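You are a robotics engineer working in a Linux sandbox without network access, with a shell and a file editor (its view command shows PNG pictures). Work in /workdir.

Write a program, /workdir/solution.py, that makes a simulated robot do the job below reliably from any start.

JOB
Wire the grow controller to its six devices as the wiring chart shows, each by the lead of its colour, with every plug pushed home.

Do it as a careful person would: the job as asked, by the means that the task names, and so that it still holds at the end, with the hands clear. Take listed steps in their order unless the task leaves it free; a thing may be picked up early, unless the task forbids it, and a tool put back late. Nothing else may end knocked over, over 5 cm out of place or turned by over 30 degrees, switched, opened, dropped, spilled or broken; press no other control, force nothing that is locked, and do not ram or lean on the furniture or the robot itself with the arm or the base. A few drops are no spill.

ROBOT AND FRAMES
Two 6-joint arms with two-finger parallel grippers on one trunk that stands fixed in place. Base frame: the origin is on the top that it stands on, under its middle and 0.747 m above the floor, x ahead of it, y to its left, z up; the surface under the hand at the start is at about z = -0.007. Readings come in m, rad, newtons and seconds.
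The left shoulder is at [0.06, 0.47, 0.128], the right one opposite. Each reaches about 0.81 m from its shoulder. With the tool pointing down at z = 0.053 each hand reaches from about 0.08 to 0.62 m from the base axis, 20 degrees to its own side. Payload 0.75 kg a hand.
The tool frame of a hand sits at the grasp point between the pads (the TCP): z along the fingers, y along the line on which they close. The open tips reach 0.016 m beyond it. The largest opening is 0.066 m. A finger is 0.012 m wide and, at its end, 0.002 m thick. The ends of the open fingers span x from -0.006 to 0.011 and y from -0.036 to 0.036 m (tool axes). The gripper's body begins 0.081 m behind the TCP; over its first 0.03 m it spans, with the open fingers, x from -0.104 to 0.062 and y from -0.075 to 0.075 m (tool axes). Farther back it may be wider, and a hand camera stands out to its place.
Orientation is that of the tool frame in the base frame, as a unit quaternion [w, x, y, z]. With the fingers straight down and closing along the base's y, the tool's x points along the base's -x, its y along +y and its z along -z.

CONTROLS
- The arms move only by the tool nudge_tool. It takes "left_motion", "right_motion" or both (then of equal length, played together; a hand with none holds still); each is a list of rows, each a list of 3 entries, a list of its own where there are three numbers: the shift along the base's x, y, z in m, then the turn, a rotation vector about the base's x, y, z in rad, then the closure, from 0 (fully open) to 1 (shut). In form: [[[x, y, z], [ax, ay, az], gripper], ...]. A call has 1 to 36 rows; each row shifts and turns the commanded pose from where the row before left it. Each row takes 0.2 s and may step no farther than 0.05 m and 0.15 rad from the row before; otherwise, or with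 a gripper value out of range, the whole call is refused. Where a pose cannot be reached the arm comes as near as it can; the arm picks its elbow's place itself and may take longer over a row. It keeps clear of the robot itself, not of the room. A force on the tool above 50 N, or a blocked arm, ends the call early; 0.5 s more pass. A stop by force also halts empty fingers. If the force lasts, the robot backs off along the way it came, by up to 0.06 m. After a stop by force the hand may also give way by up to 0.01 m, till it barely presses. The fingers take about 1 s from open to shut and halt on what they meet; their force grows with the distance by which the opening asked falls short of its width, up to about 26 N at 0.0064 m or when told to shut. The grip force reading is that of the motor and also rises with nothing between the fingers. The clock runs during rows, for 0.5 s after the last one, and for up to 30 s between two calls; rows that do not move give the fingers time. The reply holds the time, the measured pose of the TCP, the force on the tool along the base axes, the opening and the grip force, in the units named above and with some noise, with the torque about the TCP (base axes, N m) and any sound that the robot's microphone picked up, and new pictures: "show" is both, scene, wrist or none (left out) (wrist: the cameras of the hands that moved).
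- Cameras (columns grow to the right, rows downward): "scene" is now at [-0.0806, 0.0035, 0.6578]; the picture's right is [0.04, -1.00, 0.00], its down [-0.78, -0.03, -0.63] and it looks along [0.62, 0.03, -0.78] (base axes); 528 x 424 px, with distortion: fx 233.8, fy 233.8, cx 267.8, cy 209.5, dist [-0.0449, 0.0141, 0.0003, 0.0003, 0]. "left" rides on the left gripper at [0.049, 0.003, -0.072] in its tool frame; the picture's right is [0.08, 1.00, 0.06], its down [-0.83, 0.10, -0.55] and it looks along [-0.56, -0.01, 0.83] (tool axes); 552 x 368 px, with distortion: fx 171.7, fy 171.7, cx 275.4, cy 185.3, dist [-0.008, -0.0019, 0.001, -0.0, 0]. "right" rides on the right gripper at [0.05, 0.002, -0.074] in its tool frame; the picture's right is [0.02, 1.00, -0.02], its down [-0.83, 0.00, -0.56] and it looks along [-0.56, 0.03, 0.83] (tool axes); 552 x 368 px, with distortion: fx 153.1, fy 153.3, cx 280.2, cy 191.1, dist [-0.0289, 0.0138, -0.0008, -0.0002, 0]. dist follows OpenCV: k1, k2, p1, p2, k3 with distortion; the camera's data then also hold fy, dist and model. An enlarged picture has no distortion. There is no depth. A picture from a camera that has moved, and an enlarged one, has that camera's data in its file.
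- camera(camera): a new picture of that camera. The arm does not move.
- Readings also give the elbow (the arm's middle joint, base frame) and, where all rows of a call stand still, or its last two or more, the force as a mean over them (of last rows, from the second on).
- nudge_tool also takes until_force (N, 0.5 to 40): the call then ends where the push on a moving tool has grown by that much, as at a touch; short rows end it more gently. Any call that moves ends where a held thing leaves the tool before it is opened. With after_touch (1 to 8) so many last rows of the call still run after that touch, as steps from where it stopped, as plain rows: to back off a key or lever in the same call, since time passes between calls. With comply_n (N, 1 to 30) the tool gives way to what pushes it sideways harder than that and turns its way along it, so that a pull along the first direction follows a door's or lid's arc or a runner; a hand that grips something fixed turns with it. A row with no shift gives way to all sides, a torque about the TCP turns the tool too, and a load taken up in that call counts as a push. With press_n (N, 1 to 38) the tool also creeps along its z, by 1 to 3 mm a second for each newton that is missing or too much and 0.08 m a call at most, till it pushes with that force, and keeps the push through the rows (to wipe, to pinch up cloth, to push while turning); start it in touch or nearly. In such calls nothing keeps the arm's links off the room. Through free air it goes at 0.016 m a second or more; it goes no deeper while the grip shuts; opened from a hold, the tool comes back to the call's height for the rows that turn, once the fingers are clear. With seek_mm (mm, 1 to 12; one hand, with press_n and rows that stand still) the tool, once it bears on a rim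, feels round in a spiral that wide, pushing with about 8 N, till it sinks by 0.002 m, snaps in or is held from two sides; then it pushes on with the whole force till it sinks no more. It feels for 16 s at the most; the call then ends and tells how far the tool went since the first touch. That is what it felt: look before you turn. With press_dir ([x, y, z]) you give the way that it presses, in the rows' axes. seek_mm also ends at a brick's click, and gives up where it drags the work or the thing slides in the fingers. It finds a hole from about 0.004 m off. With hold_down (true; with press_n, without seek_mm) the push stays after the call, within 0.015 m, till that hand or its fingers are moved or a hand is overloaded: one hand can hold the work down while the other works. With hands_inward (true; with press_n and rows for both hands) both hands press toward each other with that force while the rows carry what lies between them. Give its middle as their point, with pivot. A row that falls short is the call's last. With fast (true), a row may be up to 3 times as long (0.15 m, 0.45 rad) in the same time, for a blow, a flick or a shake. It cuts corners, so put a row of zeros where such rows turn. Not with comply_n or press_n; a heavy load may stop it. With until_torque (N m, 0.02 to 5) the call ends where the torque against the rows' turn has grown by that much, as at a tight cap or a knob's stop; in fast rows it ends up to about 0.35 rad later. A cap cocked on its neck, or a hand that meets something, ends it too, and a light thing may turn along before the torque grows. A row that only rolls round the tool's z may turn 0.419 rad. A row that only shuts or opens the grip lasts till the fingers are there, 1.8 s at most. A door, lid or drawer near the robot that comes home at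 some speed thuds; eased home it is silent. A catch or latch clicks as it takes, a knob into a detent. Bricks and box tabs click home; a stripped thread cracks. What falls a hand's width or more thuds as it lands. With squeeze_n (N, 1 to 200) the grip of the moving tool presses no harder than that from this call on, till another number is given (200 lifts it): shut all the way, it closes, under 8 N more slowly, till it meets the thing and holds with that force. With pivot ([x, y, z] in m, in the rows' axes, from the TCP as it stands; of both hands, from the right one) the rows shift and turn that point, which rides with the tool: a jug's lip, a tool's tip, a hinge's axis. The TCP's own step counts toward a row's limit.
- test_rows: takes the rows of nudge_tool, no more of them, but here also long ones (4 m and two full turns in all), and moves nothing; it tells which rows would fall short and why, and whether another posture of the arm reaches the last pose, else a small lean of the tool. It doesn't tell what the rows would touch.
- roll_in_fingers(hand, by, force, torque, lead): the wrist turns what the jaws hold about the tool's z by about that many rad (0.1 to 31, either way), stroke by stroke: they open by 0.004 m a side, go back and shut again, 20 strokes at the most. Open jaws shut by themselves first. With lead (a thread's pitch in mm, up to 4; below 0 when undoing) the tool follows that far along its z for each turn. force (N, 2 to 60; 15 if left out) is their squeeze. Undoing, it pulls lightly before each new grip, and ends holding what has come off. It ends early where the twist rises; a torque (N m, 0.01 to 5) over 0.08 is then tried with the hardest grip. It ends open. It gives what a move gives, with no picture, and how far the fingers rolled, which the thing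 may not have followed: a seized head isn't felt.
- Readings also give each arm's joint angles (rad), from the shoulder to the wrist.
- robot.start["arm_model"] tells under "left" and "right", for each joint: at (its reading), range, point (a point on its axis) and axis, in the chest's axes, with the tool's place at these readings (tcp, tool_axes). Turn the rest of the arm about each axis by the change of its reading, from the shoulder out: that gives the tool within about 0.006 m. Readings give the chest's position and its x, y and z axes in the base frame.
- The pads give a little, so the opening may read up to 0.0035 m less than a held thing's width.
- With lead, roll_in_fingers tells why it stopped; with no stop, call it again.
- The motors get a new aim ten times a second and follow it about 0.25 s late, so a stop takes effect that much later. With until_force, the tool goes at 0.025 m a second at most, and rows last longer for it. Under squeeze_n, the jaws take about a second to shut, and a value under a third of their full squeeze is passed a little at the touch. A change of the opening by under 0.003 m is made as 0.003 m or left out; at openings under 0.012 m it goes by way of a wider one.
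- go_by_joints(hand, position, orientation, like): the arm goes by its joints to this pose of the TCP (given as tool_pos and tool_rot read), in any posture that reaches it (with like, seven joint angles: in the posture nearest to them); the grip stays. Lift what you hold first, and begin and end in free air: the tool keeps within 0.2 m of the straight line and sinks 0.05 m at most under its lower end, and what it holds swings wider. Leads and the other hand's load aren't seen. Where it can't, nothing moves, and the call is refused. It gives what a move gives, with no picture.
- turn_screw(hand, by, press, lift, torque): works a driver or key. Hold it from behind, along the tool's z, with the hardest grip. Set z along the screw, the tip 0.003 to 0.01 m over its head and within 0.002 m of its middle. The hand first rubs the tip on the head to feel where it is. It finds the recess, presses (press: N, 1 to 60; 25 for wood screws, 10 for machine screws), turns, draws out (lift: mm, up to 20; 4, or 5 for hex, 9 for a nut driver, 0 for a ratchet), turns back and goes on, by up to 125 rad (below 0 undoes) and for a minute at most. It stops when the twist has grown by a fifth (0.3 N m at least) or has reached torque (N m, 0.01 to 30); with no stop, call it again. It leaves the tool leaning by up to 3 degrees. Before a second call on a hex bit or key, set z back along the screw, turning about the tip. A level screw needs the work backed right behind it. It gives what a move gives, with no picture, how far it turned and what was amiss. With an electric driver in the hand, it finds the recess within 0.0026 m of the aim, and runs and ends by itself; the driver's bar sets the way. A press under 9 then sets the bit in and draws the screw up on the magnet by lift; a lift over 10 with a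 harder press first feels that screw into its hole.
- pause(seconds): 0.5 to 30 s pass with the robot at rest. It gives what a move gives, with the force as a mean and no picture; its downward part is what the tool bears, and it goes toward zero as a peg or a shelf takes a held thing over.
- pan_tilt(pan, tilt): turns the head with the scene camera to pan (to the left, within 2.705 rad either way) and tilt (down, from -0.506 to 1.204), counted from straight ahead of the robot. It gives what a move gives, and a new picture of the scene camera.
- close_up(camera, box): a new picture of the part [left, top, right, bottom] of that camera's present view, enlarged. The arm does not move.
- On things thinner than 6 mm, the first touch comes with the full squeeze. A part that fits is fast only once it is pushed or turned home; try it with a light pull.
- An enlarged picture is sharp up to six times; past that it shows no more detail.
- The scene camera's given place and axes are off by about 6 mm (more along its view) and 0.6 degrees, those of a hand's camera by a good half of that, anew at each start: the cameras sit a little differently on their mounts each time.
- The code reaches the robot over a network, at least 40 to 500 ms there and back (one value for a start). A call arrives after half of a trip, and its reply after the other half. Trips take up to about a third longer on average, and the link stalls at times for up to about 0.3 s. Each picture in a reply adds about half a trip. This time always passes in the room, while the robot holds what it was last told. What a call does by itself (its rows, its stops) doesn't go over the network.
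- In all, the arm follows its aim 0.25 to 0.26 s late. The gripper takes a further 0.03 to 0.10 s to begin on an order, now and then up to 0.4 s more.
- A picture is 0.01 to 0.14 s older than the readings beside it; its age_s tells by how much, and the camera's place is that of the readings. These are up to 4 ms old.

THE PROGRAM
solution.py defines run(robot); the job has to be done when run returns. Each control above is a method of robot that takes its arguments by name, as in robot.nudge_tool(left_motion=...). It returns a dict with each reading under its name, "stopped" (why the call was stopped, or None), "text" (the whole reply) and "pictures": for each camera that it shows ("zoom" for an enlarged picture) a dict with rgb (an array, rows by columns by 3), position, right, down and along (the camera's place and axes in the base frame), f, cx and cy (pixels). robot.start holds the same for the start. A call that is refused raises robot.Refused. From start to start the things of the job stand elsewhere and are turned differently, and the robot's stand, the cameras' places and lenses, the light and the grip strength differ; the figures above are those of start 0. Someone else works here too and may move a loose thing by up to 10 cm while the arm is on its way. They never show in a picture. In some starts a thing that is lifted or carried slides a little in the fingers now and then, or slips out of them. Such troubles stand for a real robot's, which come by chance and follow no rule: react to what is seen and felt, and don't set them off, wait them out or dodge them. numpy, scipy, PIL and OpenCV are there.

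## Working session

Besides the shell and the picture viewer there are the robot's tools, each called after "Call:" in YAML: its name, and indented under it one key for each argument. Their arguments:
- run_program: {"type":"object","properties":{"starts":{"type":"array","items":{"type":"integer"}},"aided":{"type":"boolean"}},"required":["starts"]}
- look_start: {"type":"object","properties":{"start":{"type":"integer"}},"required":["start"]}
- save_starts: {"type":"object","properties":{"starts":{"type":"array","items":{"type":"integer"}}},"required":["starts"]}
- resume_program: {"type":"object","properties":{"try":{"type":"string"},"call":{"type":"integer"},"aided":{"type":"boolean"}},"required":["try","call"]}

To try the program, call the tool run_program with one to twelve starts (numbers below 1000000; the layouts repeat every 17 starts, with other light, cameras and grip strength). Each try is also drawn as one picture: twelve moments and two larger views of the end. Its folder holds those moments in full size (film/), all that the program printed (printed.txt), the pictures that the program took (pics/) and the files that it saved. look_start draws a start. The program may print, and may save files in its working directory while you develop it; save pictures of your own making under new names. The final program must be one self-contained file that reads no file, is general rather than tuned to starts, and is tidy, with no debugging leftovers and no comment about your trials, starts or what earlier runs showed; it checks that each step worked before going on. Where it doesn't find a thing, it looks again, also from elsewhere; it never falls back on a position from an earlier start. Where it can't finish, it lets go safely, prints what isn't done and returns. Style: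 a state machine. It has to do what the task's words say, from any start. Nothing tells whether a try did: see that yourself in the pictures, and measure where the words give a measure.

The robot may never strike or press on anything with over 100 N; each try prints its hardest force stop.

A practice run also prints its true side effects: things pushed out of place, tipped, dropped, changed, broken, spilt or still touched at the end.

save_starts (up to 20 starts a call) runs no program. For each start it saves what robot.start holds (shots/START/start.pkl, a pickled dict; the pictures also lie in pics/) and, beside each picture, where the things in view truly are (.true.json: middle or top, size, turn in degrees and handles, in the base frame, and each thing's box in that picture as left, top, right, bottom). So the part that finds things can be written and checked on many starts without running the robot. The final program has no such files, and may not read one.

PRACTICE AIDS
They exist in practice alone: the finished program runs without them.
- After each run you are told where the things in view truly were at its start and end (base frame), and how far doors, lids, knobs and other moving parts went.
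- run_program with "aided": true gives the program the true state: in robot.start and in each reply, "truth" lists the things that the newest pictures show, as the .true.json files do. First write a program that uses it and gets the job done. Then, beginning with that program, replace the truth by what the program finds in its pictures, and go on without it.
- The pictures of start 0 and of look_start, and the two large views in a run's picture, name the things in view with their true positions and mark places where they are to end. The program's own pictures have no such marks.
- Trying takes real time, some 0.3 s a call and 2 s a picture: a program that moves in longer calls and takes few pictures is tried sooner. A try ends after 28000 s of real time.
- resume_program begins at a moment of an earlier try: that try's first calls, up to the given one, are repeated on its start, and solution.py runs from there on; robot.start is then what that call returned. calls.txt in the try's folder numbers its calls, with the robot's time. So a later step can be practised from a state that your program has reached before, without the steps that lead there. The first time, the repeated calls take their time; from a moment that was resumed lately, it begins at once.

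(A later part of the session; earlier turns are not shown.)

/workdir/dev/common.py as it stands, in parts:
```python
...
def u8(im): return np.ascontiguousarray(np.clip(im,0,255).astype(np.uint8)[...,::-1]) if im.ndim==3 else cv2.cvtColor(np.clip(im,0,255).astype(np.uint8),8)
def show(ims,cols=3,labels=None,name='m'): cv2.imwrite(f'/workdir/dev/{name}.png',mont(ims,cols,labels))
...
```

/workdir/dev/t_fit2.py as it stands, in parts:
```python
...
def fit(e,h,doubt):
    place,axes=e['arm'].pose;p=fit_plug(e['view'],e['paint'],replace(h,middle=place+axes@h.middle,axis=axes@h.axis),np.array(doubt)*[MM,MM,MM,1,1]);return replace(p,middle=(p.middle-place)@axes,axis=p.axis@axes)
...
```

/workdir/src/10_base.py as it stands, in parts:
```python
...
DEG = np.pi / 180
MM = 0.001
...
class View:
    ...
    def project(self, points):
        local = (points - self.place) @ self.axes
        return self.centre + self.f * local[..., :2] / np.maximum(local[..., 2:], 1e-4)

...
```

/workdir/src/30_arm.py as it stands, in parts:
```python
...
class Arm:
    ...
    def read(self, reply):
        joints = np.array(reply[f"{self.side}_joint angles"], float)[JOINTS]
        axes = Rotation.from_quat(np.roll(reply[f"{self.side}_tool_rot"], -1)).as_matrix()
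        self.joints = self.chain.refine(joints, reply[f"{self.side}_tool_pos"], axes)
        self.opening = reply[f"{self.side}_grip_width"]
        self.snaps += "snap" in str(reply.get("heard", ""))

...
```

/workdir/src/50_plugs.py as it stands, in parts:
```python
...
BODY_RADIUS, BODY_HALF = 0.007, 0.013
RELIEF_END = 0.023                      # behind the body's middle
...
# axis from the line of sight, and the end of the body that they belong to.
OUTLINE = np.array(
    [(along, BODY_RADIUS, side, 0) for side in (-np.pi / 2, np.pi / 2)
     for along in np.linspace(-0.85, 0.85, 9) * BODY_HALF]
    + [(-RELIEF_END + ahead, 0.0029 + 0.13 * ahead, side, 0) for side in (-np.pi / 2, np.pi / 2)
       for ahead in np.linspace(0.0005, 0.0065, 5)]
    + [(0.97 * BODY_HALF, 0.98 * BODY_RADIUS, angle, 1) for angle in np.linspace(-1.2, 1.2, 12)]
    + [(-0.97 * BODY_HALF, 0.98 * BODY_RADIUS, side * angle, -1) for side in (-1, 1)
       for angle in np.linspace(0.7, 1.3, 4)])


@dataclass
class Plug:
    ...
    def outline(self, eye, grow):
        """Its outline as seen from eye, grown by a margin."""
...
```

```bash
cd /workdir && python - <<'EOF'
s=open('src/50_plugs.py').read()
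a=s.index('OUTLINE = np.array(');b=s.index('@dataclass')
s=s[:a]+'''OUTLINE = np.array(
    [(along, 0.985 * BODY_RADIUS, side, 0) for side in (-np.pi / 2, np.pi / 2)
     for along in np.linspace(-0.85, 0.85, 9) * BODY_HALF]
    + [(-RELIEF_END + ahead, 0.00286 + 0.128 * ahead, side, 0) for side in (-np.pi / 2, np.pi / 2)
       for ahead in np.linspace(0.0005, 0.0065, 5)]
    + [(0.955 * BODY_HALF, 0.97 * BODY_RADIUS, angle, 1) for angle in np.linspace(-1.2, 1.2, 12)]
    + [(-0.955 * BODY_HALF, 0.97 * BODY_RADIUS, side * angle, -1) for side in (-1, 1)
       for angle in np.linspace(0.7, 1.3, 4)])


'''+s[b:]
open('src/50_plugs.py','w').write(s)
EOF
cd dev; sed -e '/^base=/,$d' -e "s/^D=data.*/D=revive(pickle.load(open('\/tmp\/held_019.pkl','rb')))/" t_fit2.py > t_fit3.py; cat >> t_fit3.py <<'EOF'
tl=lambda h:np.arctan2(h.axis[2],-h.axis[0])/DEG;ims=[];lab=[]
for c in D:
    e=c['snaps'][-1];h=c['snaps'][0]['held'];n=fit(e,h,(1.5,.3,.5,.015,.04));w=fit(e,h,(5,.7,3,.05,.2));w2=fit(e,w,(1.5,.3,.5,.015,.04))
    if w2.score>n.score+.025:
        print(c['run'],e['call'],h.colour,'%.2f %.2f'%(n.score,w2.score),(n.middle-h.middle)/MM,(w2.middle-h.middle)/MM,'%.0f %.0f %.0f'%(tl(h),tl(n),tl(w2)),'tries',sum(p['force']==2 for p in c['pushes']))
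        v=e['view'];im=u8(v.rgb);place,axes=e['arm'].pose;x0=max(int(v.project(place+axes@h.middle)[0])-90,0)
        for f,col in((n,(255,0,255)),(w2,(0,255,255))):
            for x in v.project(replace(f,middle=place+axes@f.middle,axis=axes@f.axis).outline(v.place,0))[0]: cv2.circle(im,tuple(int(k*16) for k in x),18,col,-1,cv2.LINE_AA,4)
        ims.append(np.ascontiguousarray(im[20:310,x0:x0+180][::-1,::-1]));lab.append('%s@%d'%(c['run'],e['call']))
show(ims,9,lab)
EOF
python t_fit3.py
```

```text
35 418 white 0.41 0.45 [ 0.55 -0.07  0.09] [ 0.9  -0.04 -1.4 ] 21 24 23 tries 2
36 222 black 0.62 0.67 [ 0.93 -0.15 -0.06] [ 0.05 -0.38  1.97] 10 9 1 tries 1
37 345 white 0.49 0.53 [ 2.67 -0.86 -0.94] [ 3.84 -0.86 -3.  ] 20 21 24 tries 1
37 435 blue 0.55 0.61 [-3.63  0.31  1.93] [-3.31  0.13  1.11] 20 28 29 tries 1
38 171 blue 0.66 0.69 [-0.05 -0.13  0.02] [-1.53 -0.2   2.88] 20 20 15 tries 1
38 200 blue 0.64 0.68 [ 0.66 -0.27  0.31] [-0.18 -0.35  2.33] 20 22 19 tries 1
38 242 black 0.52 0.58 [0.21 0.04 0.93] [-2.14  0.28  5.74] 20 21 15 tries 8
40 503 black 0.53 0.55 [-0.51 -0.03  0.75] [-1.4  -0.16  2.42] 20 18 15 tries 1
40 534 white 0.40 0.46 [ 0.01 -0.12 -0.06] [ 0.24  0.07 -0.4 ] 20 20 22 tries 0
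40 553 white 0.43 0.49 [-0.77 -0.16  0.67] [ 0.47 -0.12 -1.62] 30 33 35 tries 1
41 165 green 0.48 0.61 [-1.5  -0.22  0.84] [-1.52 -0.18  0.51] 20 24 26 tries 1
41 423 black 0.55 0.60 [-0.8  -0.2   0.56] [-3.05 -0.23  4.31] 20 20 14 tries 1
41 452 black 0.55 0.58 [ 0.2  -0.08  0.47] [-1.37 -0.29  3.71] 20 20 17 tries 1
42 195 white 0.41 0.46 [-0.23 -0.04  0.11] [ 0.85  0.1  -1.74] 20 19 22 tries 1
42 280 red 0.27 0.57 [-0.06  0.1  -0.3 ] [-11.07   0.08   4.9 ] 31 33 28 tries 8
43 63 red 0.62 0.65 [-1.11  0.01 -1.24] [ 0.12  0.   -3.53] 31 27 28 tries 1
43 136 white 0.43 0.52 [-0.22  0.06  0.12] [ 0.19 -0.15 -0.91] 20 20 20 tries 1
43 191 white 0.44 0.50 [ 0.56 -0.26 -0.68] [ 1.82 -0.   -2.82] 20 24 27 tries 1
43 218 blue 0.60 0.66 [0.03 0.01 0.41] [-1.81  0.03  3.46] 21 20 16 tries 1
43 448 black 0.52 0.56 [-1.12  0.01  1.05] [-2.48 -0.45  3.9 ] 20 20 17 tries 1
43 475 black 0.49 0.53 [-0.68 -0.03  0.97] [-1.83 -0.22  2.92] 20 20 18 tries 1
45 63 green 0.59 0.62 [-0.9   0.09 -0.6 ] [ 1.17  0.04 -4.7 ] 21 16 22 tries 1
```

View /workdir/dev/m.png

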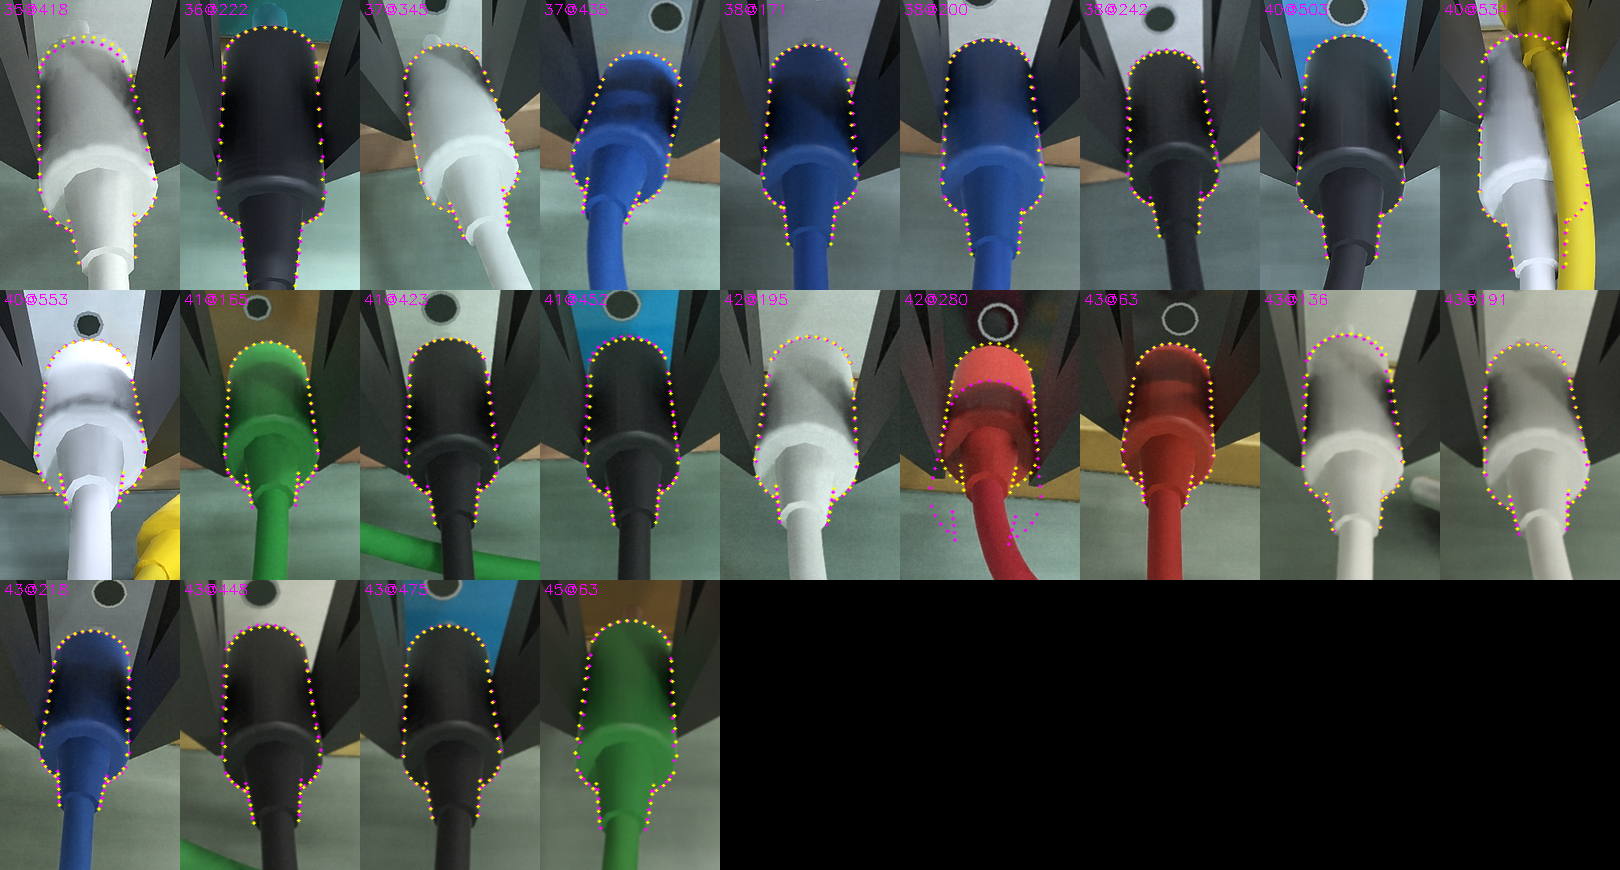

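```bash
cd /workdir && wc -l src/*.py
```

```text
  160 src/10_base.py
  140 src/20_rack.py
   46 src/25_chart.py
  215 src/30_arm.py
   38 src/35_room.py
  122 src/40_calibration.py
  217 src/50_plugs.py
   65 src/55_leads.py
  221 src/60_plan.py
  354 src/70_job.py
 1578 total
```

```bash
cd /workdir && cat src/10_base.py src/20_rack.py
```

```text
"""Wire the grow controller to its six devices as the wiring chart shows.

The head camera finds the sockets and reads the chart. Each arm then calibrates itself on
the sockets with its hand camera. A state machine takes the plugs one by one from the table
to their sockets, checks every step by eye or by feel, and inspects all twelve at the end.
"""
from dataclasses import dataclass, replace
from itertools import islice, permutations

import cv2
import numpy as np
from scipy import ndimage
from scipy.optimize import least_squares, linear_sum_assignment, minimize
from scipy.spatial.distance import cdist
from scipy.spatial.transform import Rotation

UP = np.array([0.0, 0.0, 1.0])
DEG = np.pi / 180
MM = 0.001


class Trouble(Exception):
    """A step did not work; the state machine decides how to go on."""


# ---------------------------------------------------------------- geometry and pictures

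def unit(v):
    return v / np.linalg.norm(v, axis=-1, keepdims=True)


def turn(rotvec):
    return Rotation.from_rotvec(rotvec).as_matrix()


def turn_between(a, b):
    """The rotation vector that takes orientation a to orientation b."""
    return Rotation.from_matrix(b @ a.T).as_rotvec()


def wrap(angle):
    return (angle + np.pi) % (2 * np.pi) - np.pi


def level(heading):
    return np.stack([np.cos(heading), np.sin(heading), np.zeros_like(heading)], axis=-1)


def hand_axes(heading, tilt, roll=0.0):
    """Fingers down, leaning ahead by tilt and rolled about the heading."""
    return (turn(UP * heading) @ turn([roll, 0, 0]) @ turn([0, -tilt, 0])
            @ np.diag([-1.0, 1.0, -1.0]))


def plane_grid(origin, down, right, rows, columns, step):
    """Points of a plane, as an image: rows and columns are (from, to) along its two axes."""
    a = np.arange(rows[0], rows[1] + step / 2, step)
    b = np.arange(columns[0], columns[1] + step / 2, step)
    return origin + a[:, None, None] * np.asarray(down) + b[None, :, None] * np.asarray(right)


def blur(image, sigma):
    return cv2.GaussianBlur(np.ascontiguousarray(image, np.float32), (0, 0), sigma)


def disc(radius):
    size = 2 * int(round(radius)) + 1
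    return cv2.getStructuringElement(cv2.MORPH_ELLIPSE, (size, size))


def peak_of(score):
    return np.unravel_index(np.argmax(score), score.shape)


class View:
    """An undistorted picture with the place and the axes of its camera."""

    def __init__(self, picture):
        self.rgb = picture["rgb"]
        self.f = picture["f"]
        self.centre = np.array([picture["cx"], picture["cy"]]) - 0.5
        self.read_place = np.array(picture["position"], float)
        axes = np.column_stack([picture[name] for name in ("right", "down", "along")])
        self.read_axes = Rotation.from_matrix(axes).as_matrix()
        self.place, self.axes = self.read_place, self.read_axes
        self.joints = self.opening = None

    def project(self, points):
        local = (points - self.place) @ self.axes
        return self.centre + self.f * local[..., :2] / np.maximum(local[..., 2:], 1e-4)

    def pixel_at(self, point):
        return np.linalg.norm(point - self.place) / self.f

    def margin(self, points):
        """How many pixels the points lie inside the picture; below zero outside."""
        pixels = self.project(points)
        return np.minimum(pixels, np.array(self.rgb.shape[1::-1]) - 1 - pixels).min(-1)

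    def sample(self, points, image=None):
        """The picture, or an image made from it, at a two-dimensional array of points."""
        image = self.rgb.astype(np.float32) if image is None else image
        pixels = np.clip(self.project(points), -9, 9999).astype(np.float32)
        return cv2.remap(image, pixels, None, cv2.INTER_LINEAR, borderMode=cv2.BORDER_REPLICATE)

    def values(self, points, image):
        """A one-channel image made from the picture, at any points; zero outside."""
        return ndimage.map_coordinates(image, np.moveaxis(self.project(points), -1, 0)[::-1], order=1)


def mosaic(views, points):
    """The points' colours, each from the view that holds it best, and where any view does."""
    image = np.zeros(points.shape, np.float32)
    best = np.zeros(points.shape[:2])
    for view in views:
        margin = view.margin(points)
        better = margin > best
        image[better] = view.sample(points)[better]
        best[better] = margin[better]
    return image, best > 0


def close_up(robot, camera, direction, half_width):
    """An enlarged picture round a direction (camera axes), half_width wide as a tangent."""
    lens = robot.start["pictures"][camera]
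    size = np.array(lens["rgb"].shape[1::-1], float)
    flat = direction[:2] / max(direction[2], 0.2 * np.linalg.norm(direction))
    k1, k2 = lens["dist"][:2] if "dist" in lens else (0.0, 0.0)
    square = min(flat @ flat, 2.0)
    middle = [lens["cx"], lens["cy"]] + lens["f"] * flat * (1 + k1 * square + k2 * square ** 2)
    half = min(half_width * lens["f"], size[0] / 2) * size / size[0]
    middle = np.clip(middle, half, size - half)
    box = [float(value) for value in np.r_[middle - half, middle + half]]
    return View(robot.close_up(camera=camera, box=box)["pictures"]["zoom"])


class Head:
    """The scene camera, with the correction of its pose that calibration finds."""

    def __init__(self, robot):
        self.robot = robot
        self.error = np.zeros(6)
        self.view = None

    def aim(self, pan, tilt):
        self.view = View(self.robot.pan_tilt(pan=pan, tilt=tilt)["pictures"]["scene"])

    def camera_pose(self, view, error):
        return view.read_place + view.read_axes @ error[3:], view.read_axes @ turn(error[:3])

    def correct(self, view):
        view.place, view.axes = self.camera_pose(view, self.error)
        return view

    def look(self, point, half_width):
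        self.correct(self.view)
        direction = (point - self.view.place) @ self.view.axes
        return self.correct(close_up(self.robot, "scene", direction, half_width))


# ---------------------------------------------------------------- the rack and the chart

SOCKET_HEIGHT = 0.040                   # of a socket's axis over the table
HOLE_RADII = (0.0021, 0.0031)           # for thin pins and for thick pins
BOARD_LIP = 0.010                       # the board stands out so far before the faces
RACK_HALF_LENGTH = 0.39
NOMINAL_PITCH = 0.032                   # of the ports; rack and plugs share one scale
DEVICE_HEIGHT = 0.121                   # of the tallest one, over the table
CHART_FOOT = (0.135, 0.060)             # behind the faces, and over the sockets
CHART_LEAN = 28 * DEG


class Rack:
    """Sockets 0 to 5 are the controller's and 6 to 11 the devices', each from left to right.

    shape: the controller's middle, the heading into the sockets, their pitch, and for each
    device's socket how far it lies behind, left of and above that middle.
    """

    def __init__(self, shape):
        self.shape = np.array(shape, float)
        self.centre, self.heading, self.pitch = self.shape[:3], self.shape[3], self.shape[4]
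        self.scale = self.pitch / NOMINAL_PITCH
        self.axes = turn(UP * self.heading)
        self.inward, self.left = self.axes[:, 0], self.axes[:, 1]
        ports = np.outer(2.5 - np.arange(6), [0, self.pitch, 0])
        self.sockets = self.centre + np.vstack([ports, self.shape[5:].reshape(6, 3)]) @ self.axes.T

    def local(self, points):
        return (points - self.centre) @ self.axes

    def point(self, before, left, above):
        return self.centre + self.axes @ [-before, left, above]


def hole_score(grey, step, radius):
    """How much darker a disc round each pixel is than nearly all of its rim."""
    smooth = blur(grey, max(0.3 * MM / step, 0.6))
    core = disc(0.6 * radius / step).astype(np.float32)
    inside = cv2.filter2D(smooth, -1, core / core.sum())
    reach = (radius + 0.3 * MM) / step
    rim = [ndimage.shift(smooth, (reach * np.sin(a), reach * np.cos(a)), order=1, mode="nearest")
           for a in np.arange(12) * np.pi / 6]
    return np.sort(rim, axis=0)[:3].mean(0) - inside


def log_grey(rgb):
    return np.log(rgb.mean(-1) + 20.0)


def fit_hole(view, rack, guess, radius):
    """The middle and radius of the hole at guess on the face plane, or None if none is there."""
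    angles = np.arange(36) * np.pi / 18
    spokes = np.outer(np.cos(angles), rack.left) + np.outer(np.sin(angles), UP)
    radii = np.linspace(0.3, 1.7, 57) * radius
    basis = np.column_stack([np.cos(angles), np.sin(angles), np.ones(36)])
    grey = view.rgb.mean(-1, dtype=np.float32)
    centre = guess
    for _ in range(3):
        points = centre + radii[None, :, None] * spokes[:, None]
        if view.margin(points).min() < 0:
            return None
        rise = ndimage.gaussian_filter(view.sample(points, grey), (0.7, 2.0), order=(0, 1),
                                       mode=("wrap", "nearest"))
        edge = radii[rise.argmax(1)]
        weight = np.ones(36)
        for tolerance in (0.3, 0.2, 0.1, 0.07):
            fit = np.linalg.lstsq(basis * weight[:, None], edge * weight, rcond=None)[0]
            miss = np.abs(basis @ fit - edge) / radius
            weight = 1 / (1 + (miss / tolerance) ** 2)
        centre = centre + fit[0] * rack.left + fit[1] * UP
    if np.mean(miss < 0.13) < 0.7 or not 0.7 < fit[2] / radius < 1.35:
        return None
    return centre, fit[2]


def find_hole(view, rack, guess, radius, reach):
    """The hole within reach of guess on the face plane, or None."""
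    step, span = 0.25 * MM, reach + 2 * radius
    grid = plane_grid(guess, -UP, -rack.left, (-span, span), (-span, span), step)
    score = hole_score(log_grey(view.sample(grid)), step, radius)
    score[(np.linalg.norm(grid - guess, axis=2) > reach) | (view.margin(grid) < 3)] = 0
    found = fit_hole(view, rack, grid[peak_of(score)], radius) if score.max() > 0.06 else None
    return found[0] if found else None


def find_port_row(views, around):
    """Six dark dots in an even row at socket height, from left to right, or None."""
    step = 0.5 * MM
    grid = plane_grid(around, [-1, 0, 0], [0, -1, 0], (-0.2, 0.2), (-0.24, 0.24), step)
    top, seen = mosaic(views, grid)
    grey = blur(log_grey(top), 1.0)
    ring = cv2.circle(np.zeros((21, 21), np.uint8), (10, 10), 10, 1)
    score = np.where(seen, cv2.erode(grey, ring) - grey, 0)
    peaks = (score == ndimage.maximum_filter(score, 11)) & (score > 0.25)
    dots, strength = grid[peaks], score[peaks]
    best, best_strength = None, 0.0
    for first in dots:
        for span in dots - first:
            if span[1] < -0.1 and 0.125 < np.linalg.norm(span) < 0.19:
                even = first + np.outer(np.arange(6) / 5, span)
                distance = np.linalg.norm(even[:, None] - dots, axis=2)
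                nearest = distance.argmin(1)
                if distance.min(1).max() < 2.5 * MM and strength[nearest].sum() > best_strength:
                    best, best_strength = dots[nearest], strength[nearest].sum()
    return best


def find_sockets(views, row):
    """The rack and its holes' radii, from the controller's row and views of the whole front."""
    stride = np.polyfit(np.arange(6), row, 1)[0]
    shape = np.r_[row.mean(0), np.arctan2(stride[0], -stride[1]), np.linalg.norm(stride)]
    rack = Rack(np.r_[shape, np.zeros(18)])
    step = 0.3 * MM
    grid = plane_grid(rack.centre, -UP, -rack.left, (-0.011, 0.012),
                      (-RACK_HALF_LENGTH, RACK_HALF_LENGTH), step)
    front, seen = mosaic(views, grid)
    score = np.max([hole_score(log_grey(front), step, radius) for radius in HOLE_RADII], axis=0)
    local = rack.local(grid)
    score[~seen | (np.abs(local[..., 2] + MM) > 6 * MM)] = 0
    devices = []
    for side in (1, -1):
        free = np.where(side * local[..., 1] > 3.8 * rack.pitch, score, 0)
        for _ in range(3):
            if free.max() < 0.04:
                return None
            devices.append(local[peak_of(free)])
            free[np.abs(local[..., 1] - devices[-1][1]) < 0.05] = 0
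    rack = Rack(np.r_[shape, np.ravel(sorted(devices, key=lambda place: -place[1]))])
    radii = []
    for socket in rack.sockets:
        view = max(views, key=lambda v: v.margin(socket))
        fits = [fit_hole(view, rack, socket, radius) for radius in HOLE_RADII]
        if not any(fits):
            return None
        measured = np.mean([fit[1] for fit in fits if fit])
        radii.append(min(HOLE_RADII, key=lambda radius: abs(np.log(radius / measured))))
    return rack, radii
```

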